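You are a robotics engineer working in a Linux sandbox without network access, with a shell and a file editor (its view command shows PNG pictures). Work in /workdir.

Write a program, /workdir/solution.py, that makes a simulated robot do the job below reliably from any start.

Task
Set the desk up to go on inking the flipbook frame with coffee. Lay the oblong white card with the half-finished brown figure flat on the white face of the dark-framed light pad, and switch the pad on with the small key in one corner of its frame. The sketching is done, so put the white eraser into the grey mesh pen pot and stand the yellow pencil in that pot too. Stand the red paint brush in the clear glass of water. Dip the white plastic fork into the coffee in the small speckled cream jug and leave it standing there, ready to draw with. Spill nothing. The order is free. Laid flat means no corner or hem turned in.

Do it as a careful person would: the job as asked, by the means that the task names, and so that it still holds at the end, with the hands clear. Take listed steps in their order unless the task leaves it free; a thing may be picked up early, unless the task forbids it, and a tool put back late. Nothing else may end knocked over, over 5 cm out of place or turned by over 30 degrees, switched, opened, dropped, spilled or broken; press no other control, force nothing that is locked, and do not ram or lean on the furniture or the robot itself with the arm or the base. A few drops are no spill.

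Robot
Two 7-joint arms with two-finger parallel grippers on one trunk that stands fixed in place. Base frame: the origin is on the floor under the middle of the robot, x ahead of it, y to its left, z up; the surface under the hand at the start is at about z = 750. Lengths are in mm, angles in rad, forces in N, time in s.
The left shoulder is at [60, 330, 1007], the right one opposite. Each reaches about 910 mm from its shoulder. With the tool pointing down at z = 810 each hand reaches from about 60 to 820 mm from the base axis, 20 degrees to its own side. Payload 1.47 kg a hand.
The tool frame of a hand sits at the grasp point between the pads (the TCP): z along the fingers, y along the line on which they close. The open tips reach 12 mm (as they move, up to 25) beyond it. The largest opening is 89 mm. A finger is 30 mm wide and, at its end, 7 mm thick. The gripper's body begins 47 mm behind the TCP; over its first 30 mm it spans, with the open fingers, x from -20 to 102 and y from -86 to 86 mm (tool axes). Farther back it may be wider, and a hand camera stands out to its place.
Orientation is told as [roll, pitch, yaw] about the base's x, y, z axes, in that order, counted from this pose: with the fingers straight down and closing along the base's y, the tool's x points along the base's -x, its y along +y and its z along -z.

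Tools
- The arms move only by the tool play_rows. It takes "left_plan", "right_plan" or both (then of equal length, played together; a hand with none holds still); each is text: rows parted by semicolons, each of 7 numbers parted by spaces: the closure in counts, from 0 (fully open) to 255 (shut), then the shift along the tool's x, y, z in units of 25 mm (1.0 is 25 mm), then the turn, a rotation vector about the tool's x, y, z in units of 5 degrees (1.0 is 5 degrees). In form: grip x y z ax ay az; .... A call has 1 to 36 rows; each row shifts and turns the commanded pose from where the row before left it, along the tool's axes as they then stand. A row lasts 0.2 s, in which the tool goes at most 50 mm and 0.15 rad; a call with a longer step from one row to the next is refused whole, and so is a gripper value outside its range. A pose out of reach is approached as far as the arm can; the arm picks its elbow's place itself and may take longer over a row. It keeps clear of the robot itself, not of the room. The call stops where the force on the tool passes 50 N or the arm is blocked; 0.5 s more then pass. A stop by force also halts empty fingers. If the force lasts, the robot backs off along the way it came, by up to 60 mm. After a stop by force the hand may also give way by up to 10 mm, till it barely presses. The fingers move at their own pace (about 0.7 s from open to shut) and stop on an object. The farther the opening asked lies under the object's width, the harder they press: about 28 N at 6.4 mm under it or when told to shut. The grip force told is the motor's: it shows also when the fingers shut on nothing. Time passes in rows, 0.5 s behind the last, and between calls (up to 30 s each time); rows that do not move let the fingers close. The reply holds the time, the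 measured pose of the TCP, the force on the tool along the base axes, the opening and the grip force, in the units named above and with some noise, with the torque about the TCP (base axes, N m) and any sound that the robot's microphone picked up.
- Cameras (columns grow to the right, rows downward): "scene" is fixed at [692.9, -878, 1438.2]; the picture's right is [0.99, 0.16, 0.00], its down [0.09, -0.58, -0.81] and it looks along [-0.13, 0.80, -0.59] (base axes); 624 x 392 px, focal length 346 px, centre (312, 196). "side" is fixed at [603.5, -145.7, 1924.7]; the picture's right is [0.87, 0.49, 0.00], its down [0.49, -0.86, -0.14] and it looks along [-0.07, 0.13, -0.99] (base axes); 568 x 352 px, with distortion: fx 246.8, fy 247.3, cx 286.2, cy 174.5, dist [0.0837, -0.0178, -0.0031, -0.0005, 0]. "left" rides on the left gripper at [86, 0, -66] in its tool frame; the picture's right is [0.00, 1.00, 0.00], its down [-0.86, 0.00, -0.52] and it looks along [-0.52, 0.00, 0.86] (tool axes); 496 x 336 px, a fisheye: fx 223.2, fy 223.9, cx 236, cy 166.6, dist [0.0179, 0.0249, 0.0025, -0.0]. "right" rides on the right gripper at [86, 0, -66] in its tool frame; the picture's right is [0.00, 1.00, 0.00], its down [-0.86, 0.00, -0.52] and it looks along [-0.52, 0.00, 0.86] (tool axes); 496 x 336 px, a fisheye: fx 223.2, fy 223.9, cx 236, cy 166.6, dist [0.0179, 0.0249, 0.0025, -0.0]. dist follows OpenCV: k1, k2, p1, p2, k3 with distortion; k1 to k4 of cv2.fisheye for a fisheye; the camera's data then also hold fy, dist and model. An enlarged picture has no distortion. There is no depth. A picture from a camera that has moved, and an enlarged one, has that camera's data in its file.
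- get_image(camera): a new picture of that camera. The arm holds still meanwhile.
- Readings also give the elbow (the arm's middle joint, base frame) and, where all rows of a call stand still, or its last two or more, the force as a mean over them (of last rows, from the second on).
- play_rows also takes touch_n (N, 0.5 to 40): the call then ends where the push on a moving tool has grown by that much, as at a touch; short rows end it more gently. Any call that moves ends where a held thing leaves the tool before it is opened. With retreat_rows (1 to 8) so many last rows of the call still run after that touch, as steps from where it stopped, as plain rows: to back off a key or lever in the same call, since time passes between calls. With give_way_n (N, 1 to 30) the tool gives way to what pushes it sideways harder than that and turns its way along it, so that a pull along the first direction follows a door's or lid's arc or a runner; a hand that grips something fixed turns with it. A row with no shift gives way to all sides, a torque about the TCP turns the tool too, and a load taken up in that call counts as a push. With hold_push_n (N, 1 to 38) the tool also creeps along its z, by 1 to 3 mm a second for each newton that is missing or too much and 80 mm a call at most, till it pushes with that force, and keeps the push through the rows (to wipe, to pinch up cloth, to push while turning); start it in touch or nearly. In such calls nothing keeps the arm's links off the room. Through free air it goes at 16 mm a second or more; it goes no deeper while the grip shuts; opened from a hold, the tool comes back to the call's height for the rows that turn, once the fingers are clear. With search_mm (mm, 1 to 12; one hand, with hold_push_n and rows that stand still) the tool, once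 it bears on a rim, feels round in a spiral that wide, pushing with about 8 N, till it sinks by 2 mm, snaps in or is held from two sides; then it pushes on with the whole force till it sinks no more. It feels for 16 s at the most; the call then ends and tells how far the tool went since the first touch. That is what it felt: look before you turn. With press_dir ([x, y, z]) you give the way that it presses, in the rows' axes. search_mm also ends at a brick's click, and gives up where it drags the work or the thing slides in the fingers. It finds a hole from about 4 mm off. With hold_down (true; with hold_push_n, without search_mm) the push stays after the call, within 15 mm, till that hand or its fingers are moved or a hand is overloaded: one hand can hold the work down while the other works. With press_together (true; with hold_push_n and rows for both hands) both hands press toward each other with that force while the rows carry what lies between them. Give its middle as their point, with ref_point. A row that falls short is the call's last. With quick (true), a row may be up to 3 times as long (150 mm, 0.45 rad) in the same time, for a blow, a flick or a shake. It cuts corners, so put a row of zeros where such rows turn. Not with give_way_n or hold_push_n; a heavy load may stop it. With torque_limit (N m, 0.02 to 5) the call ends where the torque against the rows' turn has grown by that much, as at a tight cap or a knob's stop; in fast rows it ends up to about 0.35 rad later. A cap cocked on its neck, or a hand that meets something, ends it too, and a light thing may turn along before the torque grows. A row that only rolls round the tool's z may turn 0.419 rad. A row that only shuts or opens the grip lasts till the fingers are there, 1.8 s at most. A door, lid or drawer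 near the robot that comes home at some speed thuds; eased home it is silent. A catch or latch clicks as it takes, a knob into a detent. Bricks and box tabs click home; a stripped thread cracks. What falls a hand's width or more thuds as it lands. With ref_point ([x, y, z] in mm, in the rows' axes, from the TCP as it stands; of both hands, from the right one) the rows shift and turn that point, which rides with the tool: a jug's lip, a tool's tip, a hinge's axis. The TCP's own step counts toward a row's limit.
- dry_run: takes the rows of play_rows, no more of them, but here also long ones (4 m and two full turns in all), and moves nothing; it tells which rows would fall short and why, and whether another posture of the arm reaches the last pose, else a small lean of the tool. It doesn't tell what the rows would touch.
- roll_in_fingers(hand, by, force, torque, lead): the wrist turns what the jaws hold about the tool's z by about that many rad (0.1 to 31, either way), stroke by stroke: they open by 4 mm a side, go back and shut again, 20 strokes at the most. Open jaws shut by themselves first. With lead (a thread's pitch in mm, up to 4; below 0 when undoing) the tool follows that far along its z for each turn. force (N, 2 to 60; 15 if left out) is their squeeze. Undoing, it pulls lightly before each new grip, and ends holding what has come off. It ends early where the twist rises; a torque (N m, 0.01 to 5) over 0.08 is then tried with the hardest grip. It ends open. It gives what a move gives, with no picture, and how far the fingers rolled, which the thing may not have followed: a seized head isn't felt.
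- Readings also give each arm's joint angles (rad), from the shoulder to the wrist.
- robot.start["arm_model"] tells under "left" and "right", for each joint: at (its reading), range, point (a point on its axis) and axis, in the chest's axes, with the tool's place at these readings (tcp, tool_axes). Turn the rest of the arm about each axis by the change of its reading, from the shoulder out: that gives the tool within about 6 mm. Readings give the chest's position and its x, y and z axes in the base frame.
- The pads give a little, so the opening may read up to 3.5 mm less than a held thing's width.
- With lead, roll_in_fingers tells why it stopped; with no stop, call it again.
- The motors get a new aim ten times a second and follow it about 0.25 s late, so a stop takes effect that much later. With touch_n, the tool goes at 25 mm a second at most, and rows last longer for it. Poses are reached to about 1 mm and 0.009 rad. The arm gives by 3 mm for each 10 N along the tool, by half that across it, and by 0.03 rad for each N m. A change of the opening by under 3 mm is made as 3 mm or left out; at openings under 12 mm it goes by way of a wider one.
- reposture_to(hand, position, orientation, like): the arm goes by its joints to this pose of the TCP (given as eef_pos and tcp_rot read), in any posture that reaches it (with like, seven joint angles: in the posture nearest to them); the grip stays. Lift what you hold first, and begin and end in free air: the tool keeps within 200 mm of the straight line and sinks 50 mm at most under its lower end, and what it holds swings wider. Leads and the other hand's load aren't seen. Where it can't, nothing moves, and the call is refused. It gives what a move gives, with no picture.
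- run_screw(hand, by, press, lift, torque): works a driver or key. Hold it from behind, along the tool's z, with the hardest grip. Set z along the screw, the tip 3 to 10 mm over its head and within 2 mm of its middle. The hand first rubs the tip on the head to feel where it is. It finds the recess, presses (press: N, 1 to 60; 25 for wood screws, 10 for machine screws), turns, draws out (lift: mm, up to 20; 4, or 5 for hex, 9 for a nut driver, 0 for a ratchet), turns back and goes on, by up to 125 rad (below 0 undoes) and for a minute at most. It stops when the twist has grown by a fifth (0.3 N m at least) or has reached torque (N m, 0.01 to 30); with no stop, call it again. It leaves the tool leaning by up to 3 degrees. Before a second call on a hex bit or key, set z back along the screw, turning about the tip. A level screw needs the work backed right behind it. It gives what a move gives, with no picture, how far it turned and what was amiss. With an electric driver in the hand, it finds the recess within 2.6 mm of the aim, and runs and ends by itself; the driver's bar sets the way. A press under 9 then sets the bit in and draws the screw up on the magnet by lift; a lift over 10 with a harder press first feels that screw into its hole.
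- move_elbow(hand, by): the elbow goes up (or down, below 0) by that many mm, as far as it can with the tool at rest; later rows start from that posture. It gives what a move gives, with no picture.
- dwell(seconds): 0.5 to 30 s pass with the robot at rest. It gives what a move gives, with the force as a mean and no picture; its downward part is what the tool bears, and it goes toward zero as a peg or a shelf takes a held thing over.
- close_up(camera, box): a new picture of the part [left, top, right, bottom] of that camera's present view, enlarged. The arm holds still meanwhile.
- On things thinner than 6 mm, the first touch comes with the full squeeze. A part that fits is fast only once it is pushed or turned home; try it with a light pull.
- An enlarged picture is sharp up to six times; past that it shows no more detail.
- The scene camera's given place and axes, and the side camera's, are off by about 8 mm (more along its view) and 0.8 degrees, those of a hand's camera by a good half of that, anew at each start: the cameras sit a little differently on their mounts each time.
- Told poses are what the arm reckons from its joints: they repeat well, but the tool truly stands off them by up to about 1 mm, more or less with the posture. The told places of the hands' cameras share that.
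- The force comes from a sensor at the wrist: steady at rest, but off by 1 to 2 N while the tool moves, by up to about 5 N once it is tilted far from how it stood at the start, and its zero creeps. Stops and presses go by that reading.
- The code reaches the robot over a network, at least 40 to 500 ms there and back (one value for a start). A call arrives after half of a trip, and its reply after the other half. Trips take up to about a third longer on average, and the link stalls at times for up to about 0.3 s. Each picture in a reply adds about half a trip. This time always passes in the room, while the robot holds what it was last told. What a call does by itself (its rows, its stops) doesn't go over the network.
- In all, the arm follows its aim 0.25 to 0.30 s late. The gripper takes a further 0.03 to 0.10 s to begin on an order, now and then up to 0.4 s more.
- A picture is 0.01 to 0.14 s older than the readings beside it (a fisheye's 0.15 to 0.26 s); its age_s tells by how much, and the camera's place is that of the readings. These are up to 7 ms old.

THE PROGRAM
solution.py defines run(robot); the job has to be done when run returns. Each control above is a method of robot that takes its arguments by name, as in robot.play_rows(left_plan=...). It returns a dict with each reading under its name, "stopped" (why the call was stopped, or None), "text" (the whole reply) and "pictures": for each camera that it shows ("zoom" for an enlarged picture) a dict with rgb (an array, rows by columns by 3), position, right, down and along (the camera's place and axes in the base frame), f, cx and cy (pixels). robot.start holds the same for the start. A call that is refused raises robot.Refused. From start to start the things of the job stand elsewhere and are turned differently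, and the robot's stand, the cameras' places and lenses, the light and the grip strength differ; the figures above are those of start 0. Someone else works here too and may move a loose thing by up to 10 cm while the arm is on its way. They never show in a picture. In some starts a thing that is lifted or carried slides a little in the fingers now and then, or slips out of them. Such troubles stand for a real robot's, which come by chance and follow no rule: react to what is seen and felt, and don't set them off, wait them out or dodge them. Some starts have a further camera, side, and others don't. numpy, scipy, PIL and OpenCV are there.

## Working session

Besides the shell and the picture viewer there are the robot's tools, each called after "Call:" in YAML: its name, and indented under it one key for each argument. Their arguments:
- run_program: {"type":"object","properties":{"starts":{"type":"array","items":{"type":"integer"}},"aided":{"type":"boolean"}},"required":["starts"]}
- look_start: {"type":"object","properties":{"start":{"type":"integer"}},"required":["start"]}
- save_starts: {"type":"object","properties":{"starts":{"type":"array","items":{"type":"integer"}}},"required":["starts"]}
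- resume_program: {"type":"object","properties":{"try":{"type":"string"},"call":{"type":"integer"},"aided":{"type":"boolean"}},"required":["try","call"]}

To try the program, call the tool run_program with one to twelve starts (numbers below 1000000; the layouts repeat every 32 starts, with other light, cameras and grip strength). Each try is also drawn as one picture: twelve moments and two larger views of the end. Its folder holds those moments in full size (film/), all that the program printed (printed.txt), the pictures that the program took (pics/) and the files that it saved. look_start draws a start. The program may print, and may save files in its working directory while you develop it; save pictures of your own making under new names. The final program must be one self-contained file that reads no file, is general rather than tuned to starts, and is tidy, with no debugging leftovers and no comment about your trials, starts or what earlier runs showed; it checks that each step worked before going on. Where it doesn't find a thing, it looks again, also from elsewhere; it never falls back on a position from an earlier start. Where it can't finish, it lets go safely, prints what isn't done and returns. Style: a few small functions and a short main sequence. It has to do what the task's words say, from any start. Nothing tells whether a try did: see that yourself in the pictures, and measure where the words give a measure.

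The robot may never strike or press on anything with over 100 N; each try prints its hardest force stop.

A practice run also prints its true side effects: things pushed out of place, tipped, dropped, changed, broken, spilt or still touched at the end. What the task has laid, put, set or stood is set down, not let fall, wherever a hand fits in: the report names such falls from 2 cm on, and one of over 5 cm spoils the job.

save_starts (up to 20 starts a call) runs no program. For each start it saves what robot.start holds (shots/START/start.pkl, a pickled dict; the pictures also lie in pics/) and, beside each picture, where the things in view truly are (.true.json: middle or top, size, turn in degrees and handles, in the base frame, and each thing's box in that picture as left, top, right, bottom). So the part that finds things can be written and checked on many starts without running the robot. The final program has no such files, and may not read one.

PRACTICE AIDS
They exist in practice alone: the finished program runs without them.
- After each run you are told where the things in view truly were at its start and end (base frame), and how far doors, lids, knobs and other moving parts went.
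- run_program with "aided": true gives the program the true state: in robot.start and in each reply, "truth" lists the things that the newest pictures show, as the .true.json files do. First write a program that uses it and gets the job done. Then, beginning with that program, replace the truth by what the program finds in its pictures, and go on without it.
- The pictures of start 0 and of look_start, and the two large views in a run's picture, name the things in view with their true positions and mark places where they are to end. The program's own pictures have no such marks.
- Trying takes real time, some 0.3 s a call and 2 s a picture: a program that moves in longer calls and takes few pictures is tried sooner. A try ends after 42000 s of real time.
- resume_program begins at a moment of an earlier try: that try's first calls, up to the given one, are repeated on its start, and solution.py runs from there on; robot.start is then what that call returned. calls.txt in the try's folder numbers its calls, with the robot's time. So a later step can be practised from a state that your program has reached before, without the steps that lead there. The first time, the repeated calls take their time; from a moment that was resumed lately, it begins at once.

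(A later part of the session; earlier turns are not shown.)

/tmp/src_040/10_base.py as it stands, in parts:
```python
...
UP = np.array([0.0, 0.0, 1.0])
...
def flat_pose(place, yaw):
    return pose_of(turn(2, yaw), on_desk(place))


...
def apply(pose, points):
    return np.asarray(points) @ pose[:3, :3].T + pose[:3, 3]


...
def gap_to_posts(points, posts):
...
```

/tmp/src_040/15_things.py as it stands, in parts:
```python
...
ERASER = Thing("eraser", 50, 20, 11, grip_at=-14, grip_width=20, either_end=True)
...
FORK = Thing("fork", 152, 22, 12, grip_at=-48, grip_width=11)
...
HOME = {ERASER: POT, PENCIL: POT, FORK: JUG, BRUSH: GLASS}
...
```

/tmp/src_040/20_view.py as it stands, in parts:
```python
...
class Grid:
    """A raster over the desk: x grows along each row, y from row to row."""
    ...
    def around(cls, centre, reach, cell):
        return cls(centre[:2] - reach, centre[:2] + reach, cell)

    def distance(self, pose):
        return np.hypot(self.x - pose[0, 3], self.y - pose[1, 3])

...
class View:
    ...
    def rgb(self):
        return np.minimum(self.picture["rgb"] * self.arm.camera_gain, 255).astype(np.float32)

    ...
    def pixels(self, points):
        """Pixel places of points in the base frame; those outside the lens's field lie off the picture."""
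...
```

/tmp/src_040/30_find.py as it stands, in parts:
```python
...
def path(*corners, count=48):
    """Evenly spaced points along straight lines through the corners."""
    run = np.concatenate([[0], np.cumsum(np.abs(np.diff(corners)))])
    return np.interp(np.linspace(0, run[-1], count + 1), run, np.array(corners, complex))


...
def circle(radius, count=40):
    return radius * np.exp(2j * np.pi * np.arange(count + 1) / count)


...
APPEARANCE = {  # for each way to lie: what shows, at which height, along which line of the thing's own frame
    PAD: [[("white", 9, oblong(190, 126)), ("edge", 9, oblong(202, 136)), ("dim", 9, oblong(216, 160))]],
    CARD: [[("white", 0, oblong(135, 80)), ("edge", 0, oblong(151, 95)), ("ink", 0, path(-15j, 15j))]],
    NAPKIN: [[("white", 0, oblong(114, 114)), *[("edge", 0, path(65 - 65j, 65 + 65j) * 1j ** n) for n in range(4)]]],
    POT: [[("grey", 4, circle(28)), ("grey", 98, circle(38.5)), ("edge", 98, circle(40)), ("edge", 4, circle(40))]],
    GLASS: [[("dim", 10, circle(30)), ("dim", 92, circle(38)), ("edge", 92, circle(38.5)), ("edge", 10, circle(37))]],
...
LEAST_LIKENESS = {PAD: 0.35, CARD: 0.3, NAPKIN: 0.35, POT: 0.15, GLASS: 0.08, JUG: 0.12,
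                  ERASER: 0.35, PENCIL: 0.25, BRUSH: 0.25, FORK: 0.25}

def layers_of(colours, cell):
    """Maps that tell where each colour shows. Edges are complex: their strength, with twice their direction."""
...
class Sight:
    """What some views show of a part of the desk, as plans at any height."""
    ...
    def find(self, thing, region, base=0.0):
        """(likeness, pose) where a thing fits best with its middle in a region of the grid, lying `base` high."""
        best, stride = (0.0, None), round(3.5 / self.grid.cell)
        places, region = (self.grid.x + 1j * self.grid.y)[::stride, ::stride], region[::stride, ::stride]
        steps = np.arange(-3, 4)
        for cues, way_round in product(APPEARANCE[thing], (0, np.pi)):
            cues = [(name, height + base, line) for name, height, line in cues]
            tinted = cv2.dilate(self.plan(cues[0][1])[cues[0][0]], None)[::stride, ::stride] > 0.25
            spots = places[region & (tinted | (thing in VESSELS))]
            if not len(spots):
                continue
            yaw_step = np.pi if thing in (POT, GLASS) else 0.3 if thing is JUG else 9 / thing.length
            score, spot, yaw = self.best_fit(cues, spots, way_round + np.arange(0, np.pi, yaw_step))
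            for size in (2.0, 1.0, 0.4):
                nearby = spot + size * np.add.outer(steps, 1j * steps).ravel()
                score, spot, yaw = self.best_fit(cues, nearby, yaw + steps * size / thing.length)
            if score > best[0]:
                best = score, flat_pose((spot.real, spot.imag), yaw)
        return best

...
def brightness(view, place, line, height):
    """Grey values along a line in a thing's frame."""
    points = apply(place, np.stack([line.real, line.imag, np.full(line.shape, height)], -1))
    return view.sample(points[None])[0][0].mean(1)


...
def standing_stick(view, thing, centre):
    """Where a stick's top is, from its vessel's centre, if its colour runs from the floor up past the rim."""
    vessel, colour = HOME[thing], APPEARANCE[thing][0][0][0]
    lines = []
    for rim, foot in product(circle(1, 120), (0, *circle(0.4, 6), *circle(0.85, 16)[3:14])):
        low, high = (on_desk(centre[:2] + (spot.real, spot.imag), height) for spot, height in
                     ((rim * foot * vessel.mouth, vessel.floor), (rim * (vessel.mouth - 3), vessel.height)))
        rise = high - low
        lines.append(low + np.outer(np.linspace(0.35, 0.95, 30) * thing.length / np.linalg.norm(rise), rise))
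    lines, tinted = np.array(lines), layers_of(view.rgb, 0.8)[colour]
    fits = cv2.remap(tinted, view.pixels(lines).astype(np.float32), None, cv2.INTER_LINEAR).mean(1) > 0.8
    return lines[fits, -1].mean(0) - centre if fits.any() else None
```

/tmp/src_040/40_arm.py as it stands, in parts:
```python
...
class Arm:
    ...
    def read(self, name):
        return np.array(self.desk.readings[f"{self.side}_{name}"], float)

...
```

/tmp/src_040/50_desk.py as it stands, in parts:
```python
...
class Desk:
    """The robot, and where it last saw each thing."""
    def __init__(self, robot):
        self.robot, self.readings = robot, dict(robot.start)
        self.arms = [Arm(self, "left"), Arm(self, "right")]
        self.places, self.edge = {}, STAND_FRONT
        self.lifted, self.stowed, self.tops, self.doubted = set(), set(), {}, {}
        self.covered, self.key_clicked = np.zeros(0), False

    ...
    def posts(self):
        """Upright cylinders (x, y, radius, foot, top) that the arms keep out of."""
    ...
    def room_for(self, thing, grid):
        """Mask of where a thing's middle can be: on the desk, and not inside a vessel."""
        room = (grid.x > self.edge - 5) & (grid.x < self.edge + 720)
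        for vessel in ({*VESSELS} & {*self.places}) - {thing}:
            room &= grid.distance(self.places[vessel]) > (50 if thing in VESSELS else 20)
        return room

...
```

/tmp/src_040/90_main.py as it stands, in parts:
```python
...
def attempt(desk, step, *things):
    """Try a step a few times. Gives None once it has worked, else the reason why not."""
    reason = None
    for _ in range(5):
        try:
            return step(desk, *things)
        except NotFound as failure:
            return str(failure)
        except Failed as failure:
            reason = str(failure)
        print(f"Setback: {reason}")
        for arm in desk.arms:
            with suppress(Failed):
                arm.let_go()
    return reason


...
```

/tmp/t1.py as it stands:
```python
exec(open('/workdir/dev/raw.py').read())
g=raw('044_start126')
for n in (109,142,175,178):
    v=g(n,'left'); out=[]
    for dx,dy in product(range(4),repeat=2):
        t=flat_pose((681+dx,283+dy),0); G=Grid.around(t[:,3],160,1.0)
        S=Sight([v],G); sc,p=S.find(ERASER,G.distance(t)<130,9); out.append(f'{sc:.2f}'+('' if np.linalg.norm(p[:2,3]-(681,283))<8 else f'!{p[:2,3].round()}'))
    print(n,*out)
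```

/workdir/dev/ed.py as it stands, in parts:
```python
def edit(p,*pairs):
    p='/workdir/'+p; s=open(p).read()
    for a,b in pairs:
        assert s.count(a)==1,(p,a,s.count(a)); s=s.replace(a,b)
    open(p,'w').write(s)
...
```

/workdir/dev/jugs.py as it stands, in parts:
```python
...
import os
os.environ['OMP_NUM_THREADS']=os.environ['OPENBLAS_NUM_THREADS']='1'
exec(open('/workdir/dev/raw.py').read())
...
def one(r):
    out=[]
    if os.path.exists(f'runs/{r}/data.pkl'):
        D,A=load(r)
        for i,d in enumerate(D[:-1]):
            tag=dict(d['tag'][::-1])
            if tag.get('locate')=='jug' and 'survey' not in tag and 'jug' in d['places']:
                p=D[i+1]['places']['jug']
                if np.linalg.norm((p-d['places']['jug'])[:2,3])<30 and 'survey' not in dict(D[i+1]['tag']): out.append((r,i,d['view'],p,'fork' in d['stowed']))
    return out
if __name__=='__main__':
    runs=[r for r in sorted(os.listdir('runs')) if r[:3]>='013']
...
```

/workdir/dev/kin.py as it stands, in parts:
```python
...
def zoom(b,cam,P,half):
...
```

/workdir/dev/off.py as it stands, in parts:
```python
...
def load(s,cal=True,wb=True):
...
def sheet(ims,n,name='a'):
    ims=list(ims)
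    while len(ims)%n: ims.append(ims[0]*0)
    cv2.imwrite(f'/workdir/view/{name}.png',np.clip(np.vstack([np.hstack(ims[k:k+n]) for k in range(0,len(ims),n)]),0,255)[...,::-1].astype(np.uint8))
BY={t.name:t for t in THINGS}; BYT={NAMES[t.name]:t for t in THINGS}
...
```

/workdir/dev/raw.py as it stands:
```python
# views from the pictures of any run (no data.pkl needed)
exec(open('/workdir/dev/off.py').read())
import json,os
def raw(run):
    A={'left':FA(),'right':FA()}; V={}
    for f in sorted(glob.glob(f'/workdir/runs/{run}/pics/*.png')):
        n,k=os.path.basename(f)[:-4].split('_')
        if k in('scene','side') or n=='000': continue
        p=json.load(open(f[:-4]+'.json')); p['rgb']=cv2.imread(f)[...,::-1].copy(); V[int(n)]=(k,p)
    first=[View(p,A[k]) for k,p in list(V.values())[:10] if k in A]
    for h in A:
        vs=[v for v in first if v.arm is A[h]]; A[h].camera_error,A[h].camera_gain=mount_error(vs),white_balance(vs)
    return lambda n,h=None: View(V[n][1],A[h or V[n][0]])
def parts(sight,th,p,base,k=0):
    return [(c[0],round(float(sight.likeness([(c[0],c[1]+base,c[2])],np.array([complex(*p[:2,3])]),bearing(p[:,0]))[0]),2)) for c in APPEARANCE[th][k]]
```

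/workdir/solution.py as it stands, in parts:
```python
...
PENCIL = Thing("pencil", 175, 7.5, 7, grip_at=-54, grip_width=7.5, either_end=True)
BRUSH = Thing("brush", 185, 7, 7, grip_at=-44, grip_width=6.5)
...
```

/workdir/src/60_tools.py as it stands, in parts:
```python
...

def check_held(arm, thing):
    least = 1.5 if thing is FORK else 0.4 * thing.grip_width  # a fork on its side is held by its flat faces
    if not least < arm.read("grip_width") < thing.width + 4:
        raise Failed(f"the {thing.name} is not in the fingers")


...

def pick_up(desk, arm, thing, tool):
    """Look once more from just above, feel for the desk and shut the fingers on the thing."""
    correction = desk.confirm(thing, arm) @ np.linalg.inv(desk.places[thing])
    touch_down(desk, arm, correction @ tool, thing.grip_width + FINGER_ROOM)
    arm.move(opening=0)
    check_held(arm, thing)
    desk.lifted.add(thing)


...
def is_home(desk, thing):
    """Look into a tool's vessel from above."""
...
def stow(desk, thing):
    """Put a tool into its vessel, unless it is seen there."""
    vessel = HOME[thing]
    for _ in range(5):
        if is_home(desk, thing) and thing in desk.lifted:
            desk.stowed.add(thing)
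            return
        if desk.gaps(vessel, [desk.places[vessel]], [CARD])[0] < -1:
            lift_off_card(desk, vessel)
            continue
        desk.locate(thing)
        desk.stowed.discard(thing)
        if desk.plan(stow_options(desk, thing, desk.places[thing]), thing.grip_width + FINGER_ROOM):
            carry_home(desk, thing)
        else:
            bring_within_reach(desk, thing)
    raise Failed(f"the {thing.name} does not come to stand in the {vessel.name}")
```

```bash
cd /workdir && cp -r src /tmp/src_044 && cat > /tmp/e.py <<'EOF'
exec(open('/workdir/dev/ed.py').read())
edit('src/30_find.py',
("""    lines, tinted = np.array(lines), layers_of(view.rgb, 0.8)[colour]
    fits = cv2.remap(tinted, view.pixels(lines).astype(np.float32), None, cv2.INTER_LINEAR).mean(1) > 0.8
""","""    lines, layers = np.array(lines), cv2.merge([layers_of(view.rgb, 0.8)[colour], view.rgb.mean(2)])
    tinted, grey = cv2.split(cv2.remap(layers, view.pixels(lines).astype(np.float32), None, cv2.INTER_LINEAR))
    fits = tinted.mean(1) > 0.8
    if thing is FORK:  # a reflection on the coffee looks white too, but it is much dimmer than the jug's rim
        rim_grey = brightness(view, flat_pose(centre, 0), circle(vessel.mouth + 2), vessel.height)
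        fits &= np.median(grey, axis=1) > 0.7 * np.median(rim_grey)
"""),
("best, stride = (0.0, None), round(3.5 / self.grid.cell)","best, stride = (0.0, None), 2 if thing in HOME else round(4 / self.grid.cell)"))
edit('src/60_tools.py',
("""    check_held(arm, thing)
    desk.lifted.add(thing)
""","""    check_held(arm, thing)
"""),
("""    pick_up(desk, arm, thing, tool)
    try:""","""    pick_up(desk, arm, thing, tool)
    desk.carried.add(thing)
    try:"""),
("if is_home(desk, thing) and thing in desk.lifted:","if is_home(desk, thing) and thing in desk.carried:"),
("""        desk.stowed.discard(thing)
""","""        desk.carried.discard(thing)
        desk.stowed.discard(thing)
"""))
edit('src/50_desk.py',("self.lifted, self.stowed","self.carried, self.stowed"))
edit('src/90_main.py',
("""        except NotFound as failure:
            return str(failure)
        except Failed as failure:
            reason = str(failure)
""","""        except Failed as failure:
            if isinstance(failure, NotFound) and reason == str(failure):
                break
            reason = str(failure)
"""))
EOF
python /tmp/e.py && grep -n lifted src/*.py | grep desk; python - <<'EOF'
exec(open('/workdir/dev/raw.py').read())
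R=pickle.load(open('/tmp/jugs.pkl','rb'))
for r,i,v,p,s in R:
    if (standing_stick(v,FORK,p[:3,3]) is not None)!=s: print('wrong',r,i,s)
EOF
time python /tmp/t1.py
```

```text
wrong 025_start36 30 False
wrong 025_start36 56 False
wrong 025_start36 94 False
wrong 025_start43 43 True
109 0.64 0.64 0.64 0.64 0.64 0.64 0.64 0.64 0.64 0.64 0.64 0.64 0.64 0.64 0.64 0.64
142 0.63 0.63 0.63 0.63 0.63 0.63 0.63 0.63 0.63 0.63 0.63 0.63 0.63 0.63 0.63 0.63
175 0.64 0.64 0.64 0.64 0.64 0.64 0.64 0.64 0.64 0.64 0.64 0.64 0.64 0.64 0.64 0.64
178 0.60 0.60 0.60 0.60 0.60 0.60 0.60 0.60 0.60 0.60 0.60 0.60 0.60 0.60 0.60 0.60
real	2m12.893s
user	2m15.811s
sys	0m20.252s
```

```bash
cd /workdir && cat > /tmp/t3.py <<'EOF'
import os
os.environ['OMP_NUM_THREADS']=os.environ['OPENBLAS_NUM_THREADS']='1'
exec(open('/workdir/dev/raw.py').read())
from multiprocessing import Pool
cv2.setNumThreads(1)
def one(r):
    D,A=load(r); out=[]
    for i,d in list(enumerate(D))[-9:]:
        tag=dict(d['tag'][::-1])
        if 'locate' not in tag or 'survey' in tag or i%2: continue
        desk=Desk.__new__(Desk); desk.places={BY[n]:p for n,p in d['places'].items()}; desk.edge=d['edge']; desk.stowed={BY[n] for n in d['stowed']}; desk.tops={}
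        last=d['places'][tag['locate']]
        for th in (ERASER,FORK):
            if th not in desk.stowed: continue
            t=time.process_time(); G=Grid.around(last[:,3],130+.6*th.length,1.0)
            sc,p=Sight([d['view']],G).find(th,desk.room_for(th,G)&(G.distance(last)<130),0)
            if p is not None and gap_to_posts(apply(p,th.outline),desk.posts()).min()>=-20: out.append((th.name,round(float(sc),2),r,i,tag['locate'],round(time.process_time()-t,1)))
    return out
if __name__=='__main__':
    runs=[r for r in sorted(os.listdir('runs')) if r[:3]>='030' and os.path.exists(f'runs/{r}/data.pkl')]
    R=sum(Pool(2).map(one,runs,1),[])
    for n in ('eraser','fork'):
        L=sorted((x for x in R if x[0]==n),key=lambda x:-x[1]); print(len(L),L[:6],'max time',max(x[-1] for x in L))
EOF
time python /tmp/t3.py
```

```text
39 [('eraser', 0.36, '035_start68', 50, 'card', 1.8), ('eraser', 0.35, '031_start81', 44, 'light pad', 2.0), ('eraser', 0.35, '031_start81', 50, 'card', 1.9), ('eraser', 0.34, '035_start39', 50, 'card', 2.0), ('eraser', 0.33, '031_start65', 52, 'card', 1.9), ('eraser', 0.33, '034_start98', 8, 'card', 2.0)] max time 2.0
56 [('fork', 0.3, '031_start96', 60, 'light pad', 2.0), ('fork', 0.29, '031_start96', 54, 'card', 2.0), ('fork', 0.28, '035_start68', 54, 'jug', 0.4), ('fork', 0.27, '035_start67', 54, 'pen pot', 0.6), ('fork', 0.26, '031_start104', 56, 'card', 2.0), ('fork', 0.25, '031_start104', 50, 'light pad', 2.0)] max time 2.1
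real	1m8.956s
user	2m13.665s
sys	0m1.258s
```

```bash
cd /workdir && cat > /tmp/t4.py <<'EOF'
exec(open('/workdir/dev/raw.py').read())
L=[('eraser','035_start68',50),('eraser','031_start81',44),('eraser','031_start81',50),('eraser','035_start39',50),('eraser','031_start65',52),('eraser','034_start98',8),('fork','031_start96',60),('fork','031_start96',54),('fork','035_start68',54),('fork','035_start67',54),('fork','031_start104',56),('fork','031_start104',50)]
ims=[]
for n,r,i in L:
    d=load(r)[0][i]; th=BY[n]; tag=dict(d['tag'][::-1])
    desk=Desk.__new__(Desk); desk.places={BY[n]:p for n,p in d['places'].items()}; desk.edge=d['edge']
    last=d['places'][tag['locate']]; G=Grid.around(last[:,3],130+.6*th.length,1.0); S=Sight([d['view']],G)
    sc,p=S.find(th,desk.room_for(th,G)&(G.distance(last)<130),0)
    print(n,r,i,round(float(sc),2),[parts(S,th,p,0,k) for k in range(len(APPEARANCE[th]))])
    im=d['view'].rgb.copy(); cv2.polylines(im,[d['view'].pixels(apply(p,np.array([(1,1,0),(1,-1,0),(-1,-1,0),(-1,1,0)])*[th.length/2,th.width/2,0]+10*UP)).astype(np.int32)],True,(255,0,0),2); ims.append(cv2.resize(im,(300,300),interpolation=cv2.INTER_AREA))
sheet(ims,6)
EOF
python /tmp/t4.py
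```

```text
eraser 035_start68 50 0.36 [[('plain', 1.0), ('edge', 0.77), ('edge', 0.47), ('edge', 0.98)], [('plain', 1.0), ('edge', 0.03), ('edge', 0.0), ('edge', 0.0), ('edge', 0.02)]]
eraser 031_start81 44 0.35 [[('plain', 1.0), ('edge', 0.81), ('edge', 0.45), ('edge', 0.97)], [('plain', 1.0), ('edge', 0.0), ('edge', 0.0), ('edge', 0.0), ('edge', 0.99)]]
eraser 031_start81 50 0.35 [[('plain', 0.99), ('edge', 0.45), ('edge', 0.79), ('edge', 0.98)], [('plain', 0.99), ('edge', 0.0), ('edge', 0.78), ('edge', 0.0), ('edge', 0.43)]]
eraser 035_start39 50 0.34 [[('plain', 0.99), ('edge', 0.76), ('edge', 0.47), ('edge', 0.97)], [('plain', 0.99), ('edge', 0.69), ('edge', 0.0), ('edge', 0.0), ('edge', 0.99)]]
eraser 031_start65 52 0.33 [[('plain', 0.99), ('edge', 0.76), ('edge', 0.44), ('edge', 0.99)], [('plain', 0.99), ('edge', 0.66), ('edge', 0.0), ('edge', 0.0), ('edge', 0.78)]]
eraser 034_start98 8 0.33 [[('plain', 1.0), ('edge', 0.41), ('edge', 0.82), ('edge', 0.97)], [('plain', 1.0), ('edge', 0.0), ('edge', 0.85), ('edge', 0.0), ('edge', 0.96)]]
fork 031_start96 60 0.3 [[('white', 1.0), ('edge', 0.52), ('edge', 0.58)]]
fork 031_start96 54 0.29 [[('white', 1.0), ('edge', 0.5), ('edge', 0.57)]]
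fork 035_start68 54 0.28 [[('white', 0.71), ('edge', 0.57), ('edge', 0.71)]]
fork 035_start67 54 0.27 [[('white', 0.6), ('edge', 0.75), ('edge', 0.61)]]
fork 031_start104 56 0.26 [[('white', 1.0), ('edge', 0.47), ('edge', 0.55)]]
fork 031_start104 50 0.25 [[('white', 1.0), ('edge', 0.45), ('edge', 0.55)]]
```

View /workdir/view/a.png

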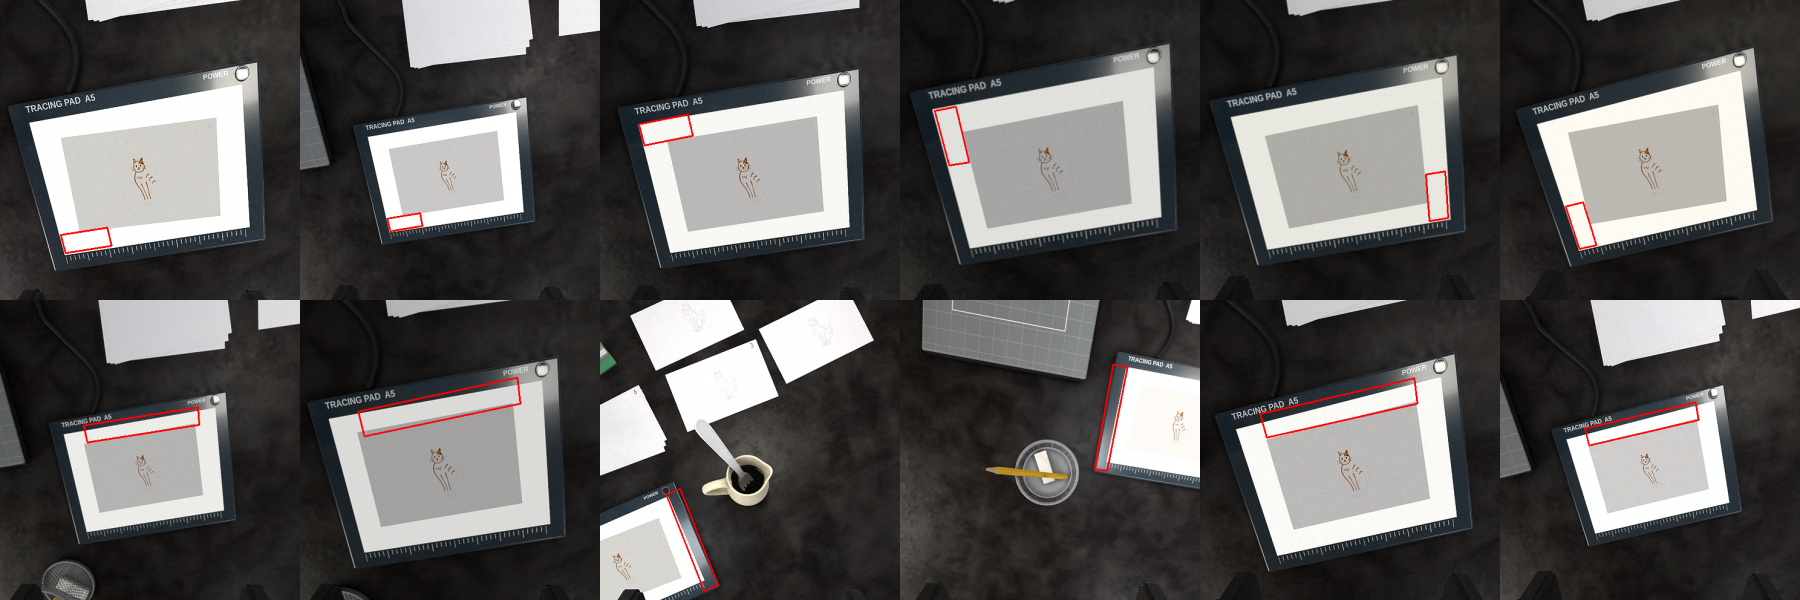

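```bash
cd /workdir && time python dev/t_reg.py eraser,fork 030
```

```text
survey eraser 21 med 9.00 0.12(036/39#0) 4.08(030/49#0) 4.29(035/68#0) 4.87(035/67#0) 5.86(038/75#0) 
     shift 102.80(036/39#0) 4.84(035/68#0) 4.81(031/80#0) 2.81(030/72#0) 2.63(030/64#0)
survey fork 20 med 3.17 1.63(030/72#0) 1.68(031/98#0) 1.76(031/104#0) 1.80(043/107#0) 1.86(030/66#0) 
     shift 5.00(035/68#0) 3.69(030/49#0) 3.20(031/81#0) 2.72(030/64#0) 2.72(043/107#0)
locate eraser 231 med 0.87 0.00(035/73#19) 0.00(035/73#37) 0.00(035/73#69) 0.00(038/75#18) 0.01(039/75#18) 
     shift 99.00(035/73#19) 99.00(035/73#37) 99.00(035/73#69) 39.01(039/75#18) 38.00(035/73#85)
locate fork 24 med 0.96 0.48(043/107#14) 0.67(030/72#51) 0.67(031/104#39) 0.73(031/98#36) 0.75(030/66#51) 
     shift 0.82(035/70#30) 0.63(035/39#21) 0.63(035/73#48) 0.63(030/33#51) 0.63(031/104#39)
confirm eraser 127 med 0.81 0.06(035/73#81) 0.64(038/75#15) 0.69(035/73#17) 0.75(030/49#17) 0.75(030/49#134) 
     shift 30.74(035/73#81) 4.53(035/68#17) 4.24(030/49#17) 4.24(030/49#34) 4.12(030/49#134)
confirm fork 21 med 0.95 0.50(043/107#15) 0.56(031/104#40) 0.59(030/72#52) 0.74(030/66#52) 0.79(031/98#37) 
     shift 3.85(030/49#57) 3.30(030/64#52) 3.22(035/68#28) 2.81(035/73#49) 2.78(030/72#52)
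real	1m45.566s
user	3m26.132s
sys	0m1.941s
```

```bash
cd /workdir && time python dev/t_reg.py fork 013 | grep -A1 locate; cat > /tmp/t5.py <<'EOF'
exec(open('/workdir/dev/raw.py').read())
for r,xy in (('044_start121',(714,39)),('041_start89',(714,39)),('044_start125',(768,80)),('041_start93',(768,80))):
    g=raw(r); t=flat_pose(xy,0); G=Grid.around(t[:,3],160,1.0); out=[]
    for f in sorted(glob.glob(f'runs/{r}/pics/*zoom.png')):
        v=g(int(os.path.basename(f)[:3]),'left')
        if np.linalg.norm(v.pixels(t[:3,3])-250)<40: out.append((os.path.basename(f)[:3],round(float(Sight([v],G).find(FORK,G.distance(t)<40)[0]),2)))
    print(r,out)
EOF
python /tmp/t5.py
```

```text
locate fork 74 med 0.96 0.48(043/107#14) 0.67(030/72#51) 0.67(031/104#39) 0.68(026/22#21) 0.68(027/54#21) 
     shift 1.00(025/38#30) 0.82(035/70#30) 0.63(027/45#47) 0.63(035/39#21) 0.63(035/73#48)
044_start121 [('127', 0.61)]
041_start89 []
044_start125 [('141', 0.96)]
041_start93 [('173', 0.96)]
real	1m47.643s
user	3m30.234s
sys	0m2.259s
```

```bash
cd /workdir && python - <<'EOF'
exec(open('/workdir/dev/ed.py').read())
edit('src/30_find.py',("ERASER: 0.35, PENCIL: 0.25, BRUSH: 0.25, FORK: 0.25}","ERASER: 0.38, PENCIL: 0.25, BRUSH: 0.25, FORK: 0.33}"))
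EOF
dev/build.sh final; awk 'length>120' solution.py; python -m pyflakes solution.py 2>&1 | head; cp solution.py /tmp/sol_045.py; diff /tmp/sol_044.py solution.py
```

```text
1569 solution.py
python3.13: No module named pyflakes
483c483
<                   ERASER: 0.35, PENCIL: 0.25, BRUSH: 0.25, FORK: 0.25}
---
>                   ERASER: 0.38, PENCIL: 0.25, BRUSH: 0.25, FORK: 0.33}
550c550
<         best, stride = (0.0, None), round(3.5 / self.grid.cell)
---
>         best, stride = (0.0, None), 2 if thing in HOME else round(4 / self.grid.cell)
604,605c604,609
<     lines, tinted = np.array(lines), layers_of(view.rgb, 0.8)[colour]
<     fits = cv2.remap(tinted, view.pixels(lines).astype(np.float32), None, cv2.INTER_LINEAR).mean(1) > 0.8
---
>     lines, layers = np.array(lines), cv2.merge([layers_of(view.rgb, 0.8)[colour], view.rgb.mean(2)])
>     tinted, grey = cv2.split(cv2.remap(layers, view.pixels(lines).astype(np.float32), None, cv2.INTER_LINEAR))
>     fits = tinted.mean(1) > 0.8
>     if thing is FORK:  # a reflection on the coffee looks white too, but it is much dimmer than the jug's rim
>         rim_grey = brightness(view, flat_pose(centre, 0), circle(vessel.mouth + 2), vessel.height)
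>         fits &= np.median(grey, axis=1) > 0.7 * np.median(rim_grey)
832c836
<         self.lifted, self.stowed, self.tops, self.doubted = set(), set(), {}, {}
---
>         self.carried, self.stowed, self.tops, self.doubted = set(), set(), {}, {}
1180d1183
<     desk.lifted.add(thing)
1299a1303
>     desk.carried.add(thing)
1331c1335
<         if is_home(desk, thing) and thing in desk.lifted:
---
>         if is_home(desk, thing) and thing in desk.carried:
1337a1342
>         desk.carried.discard(thing)
1531,1532d1535
<         except NotFound as failure:
<             return str(failure)
1533a1537,1538
>             if isinstance(failure, NotFound) and reason == str(failure):
>                 break
```

Call:
run_program:
  starts: [126,139]

```text
start 126: the program ran to its end; ended at 526 s after 342 calls; force stops 0; side effects: none; picture: runs/045_start126/film.png
truly, at the start (base frame, mm): half-inked card middle [660.0, 30.0, 750.0], its own corners [[612.0, 106.0, 750.0], [612.0, -46.0, 750.0], [708.0, -46.0, 750.0], [708.0, 106.0, 750.0]], 100% lying open; light pad face top [725.0, 270.0, 759.0], turned -90.0 degrees; eraser middle [492.0, 45.0, 755.0], turned -36.0 degrees; pen pot middle [563.0, 315.0, 799.0], turned 84.0 degrees; pencil middle [779.0, -28.0, 754.0], turned -50.0 degrees; paint brush middle [727.0, -400.0, 753.0], turned 49.0 degrees; rinsing glass middle [523.0, -397.0, 796.0], turned -100.0 degrees; stained plastic fork middle [789.0, -201.0, 756.0], turned -42.0 degrees; small coffee jug middle [662.0, -190.0, 790.0], turned -119.0 degrees; light pad middle [725.0, 270.0, 754.0], turned -90.0 degrees
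truly, at the end (base frame, mm): half-inked card middle [726.0, 271.0, 759.0], its own corners [[678.0, 347.0, 759.0], [678.0, 195.0, 759.0], [775.0, 195.0, 759.0], [775.0, 347.0, 759.0]], 100% lying open; light pad face top [725.0, 270.0, 759.0], turned -90.0 degrees; light pad power key middle [803.0, 167.0, 759.0], slid to -0.0 (shut 0.0, open 2.0); eraser middle [559.0, 324.0, 759.0], turned -79.0 degrees; pen pot middle [561.0, 315.0, 799.0], turned 83.0 degrees; pencil middle [566.0, 332.0, 828.0], turned -96.0 degrees; paint brush middle [529.0, -371.0, 834.0], turned 85.0 degrees; rinsing glass middle [523.0, -397.0, 796.0], turned -100.0 degrees; stained plastic fork middle [685.0, -187.0, 822.0], turned -32.0 degrees; small coffee jug middle [662.0, -190.0, 790.0], turned -119.0 degrees
truly, parts that move: lens flap turns from 0 (shut) to 150 (open) degrees: 0 at the start, 0 to 0 on the way, 0 at the end; shutter button slides from 0 (shut) to 3 (open) mm: -0 at the start, -0 to -0 on the way, -0 at the end; camera power dial turns from 0 (shut) to 60 (open) degrees: 0 at the start, 0 to 0 on the way, 0 at the end; camera carriage slides from -160 (shut) to 40 (open) mm: -0.1 at the start, -0.1 to -0.1 on the way, -0.1 at the end; light pad power key slides from 0 (shut) to 2 (open) mm: -0 at the start, -0 to 1 on the way, -0 at the end; key lamp switch turns from -8 (shut) to 8 (open) degrees: 8 at the start, 8 to 8 on the way, 8 at the end; green clip tab turns from 0 (shut) to 32 (open) degrees: -0 at the start, -0 to -0 on the way, -0 at the end; desk fan speed dial turns from 0 (shut) to 120 (open) degrees: 0 at the start, 0 to 0 on the way, 0 at the end

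start 139: the program ran to its end; ended at 533 s after 298 calls; force stops 0; side effects: none; picture: runs/045_start139/film.png
truly, at the start (base frame, mm): half-inked card middle [710.0, -72.0, 750.0], its own corners [[660.0, 3.0, 750.0], [664.0, -149.0, 750.0], [760.0, -147.0, 750.0], [757.0, 6.0, 750.0]], 100% lying open; light pad face top [775.0, 170.0, 759.0], turned -90.0 degrees; eraser middle [634.0, -114.0, 755.0], turned -71.0 degrees; pen pot middle [695.0, 359.0, 799.0], turned -46.0 degrees; pencil middle [600.0, -18.0, 754.0], turned 10.0 degrees; paint brush middle [796.0, -412.0, 753.0], turned -157.0 degrees; rinsing glass middle [726.0, -278.0, 796.0], turned -2.0 degrees; stained plastic fork middle [582.0, -366.0, 756.0], turned -86.0 degrees; small coffee jug middle [841.0, -149.0, 790.0], turned -143.0 degrees
truly, at the end (base frame, mm): half-inked card middle [775.0, 169.0, 759.0], its own corners [[727.0, 245.0, 759.0], [727.0, 93.0, 759.0], [823.0, 92.0, 759.0], [824.0, 245.0, 759.0]], 100% lying open; light pad face top [775.0, 170.0, 759.0], turned -90.0 degrees; light pad power key middle [853.0, 67.0, 759.0], slid to -0.0 (shut 0.0, open 2.0); eraser middle [685.0, 363.0, 774.0], turned -54.0 degrees; pen pot middle [693.0, 356.0, 799.0], turned -46.0 degrees; pencil middle [705.0, 341.0, 829.0], turned 106.0 degrees; paint brush middle [741.0, -300.0, 834.0], turned -56.0 degrees; rinsing glass middle [726.0, -278.0, 796.0], turned -2.0 degrees; stained plastic fork middle [872.0, -141.0, 822.0], turned -4.0 degrees; small coffee jug middle [841.0, -149.0, 790.0], turned -143.0 degrees
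truly, parts that move: lens flap turns from 0 (shut) to 150 (open) degrees: 0 at the start, 0 to 0 on the way, 0 at the end; shutter button slides from 0 (shut) to 3 (open) mm: -0 at the start, -0 to -0 on the way, -0 at the end; camera power dial turns from 0 (shut) to 60 (open) degrees: 0 at the start, 0 to 0 on the way, 0 at the end; camera carriage slides from -160 (shut) to 40 (open) mm: -0.1 at the start, -0.1 to -0.1 on the way, -0.1 at the end; light pad power key slides from 0 (shut) to 2 (open) mm: -0 at the start, -0 to 1 on the way, -0 at the end; key lamp switch turns from -8 (shut) to 8 (open) degrees: 8 at the start, 8 to 8 on the way, 8 at the end; green clip tab turns from 0 (shut) to 32 (open) degrees: -0 at the start, -0 to -0 on the way, -0 at the end; desk fan speed dial turns from 0 (shut) to 120 (open) degrees: 0 at the start, 0 to 0 on the way, 0 at the end
```

```bash
cd /workdir; tail runs/045_start*/printed.txt
```

```text
==> runs/045_start126/printed.txt <==

==> runs/045_start139/printed.txt <==
```

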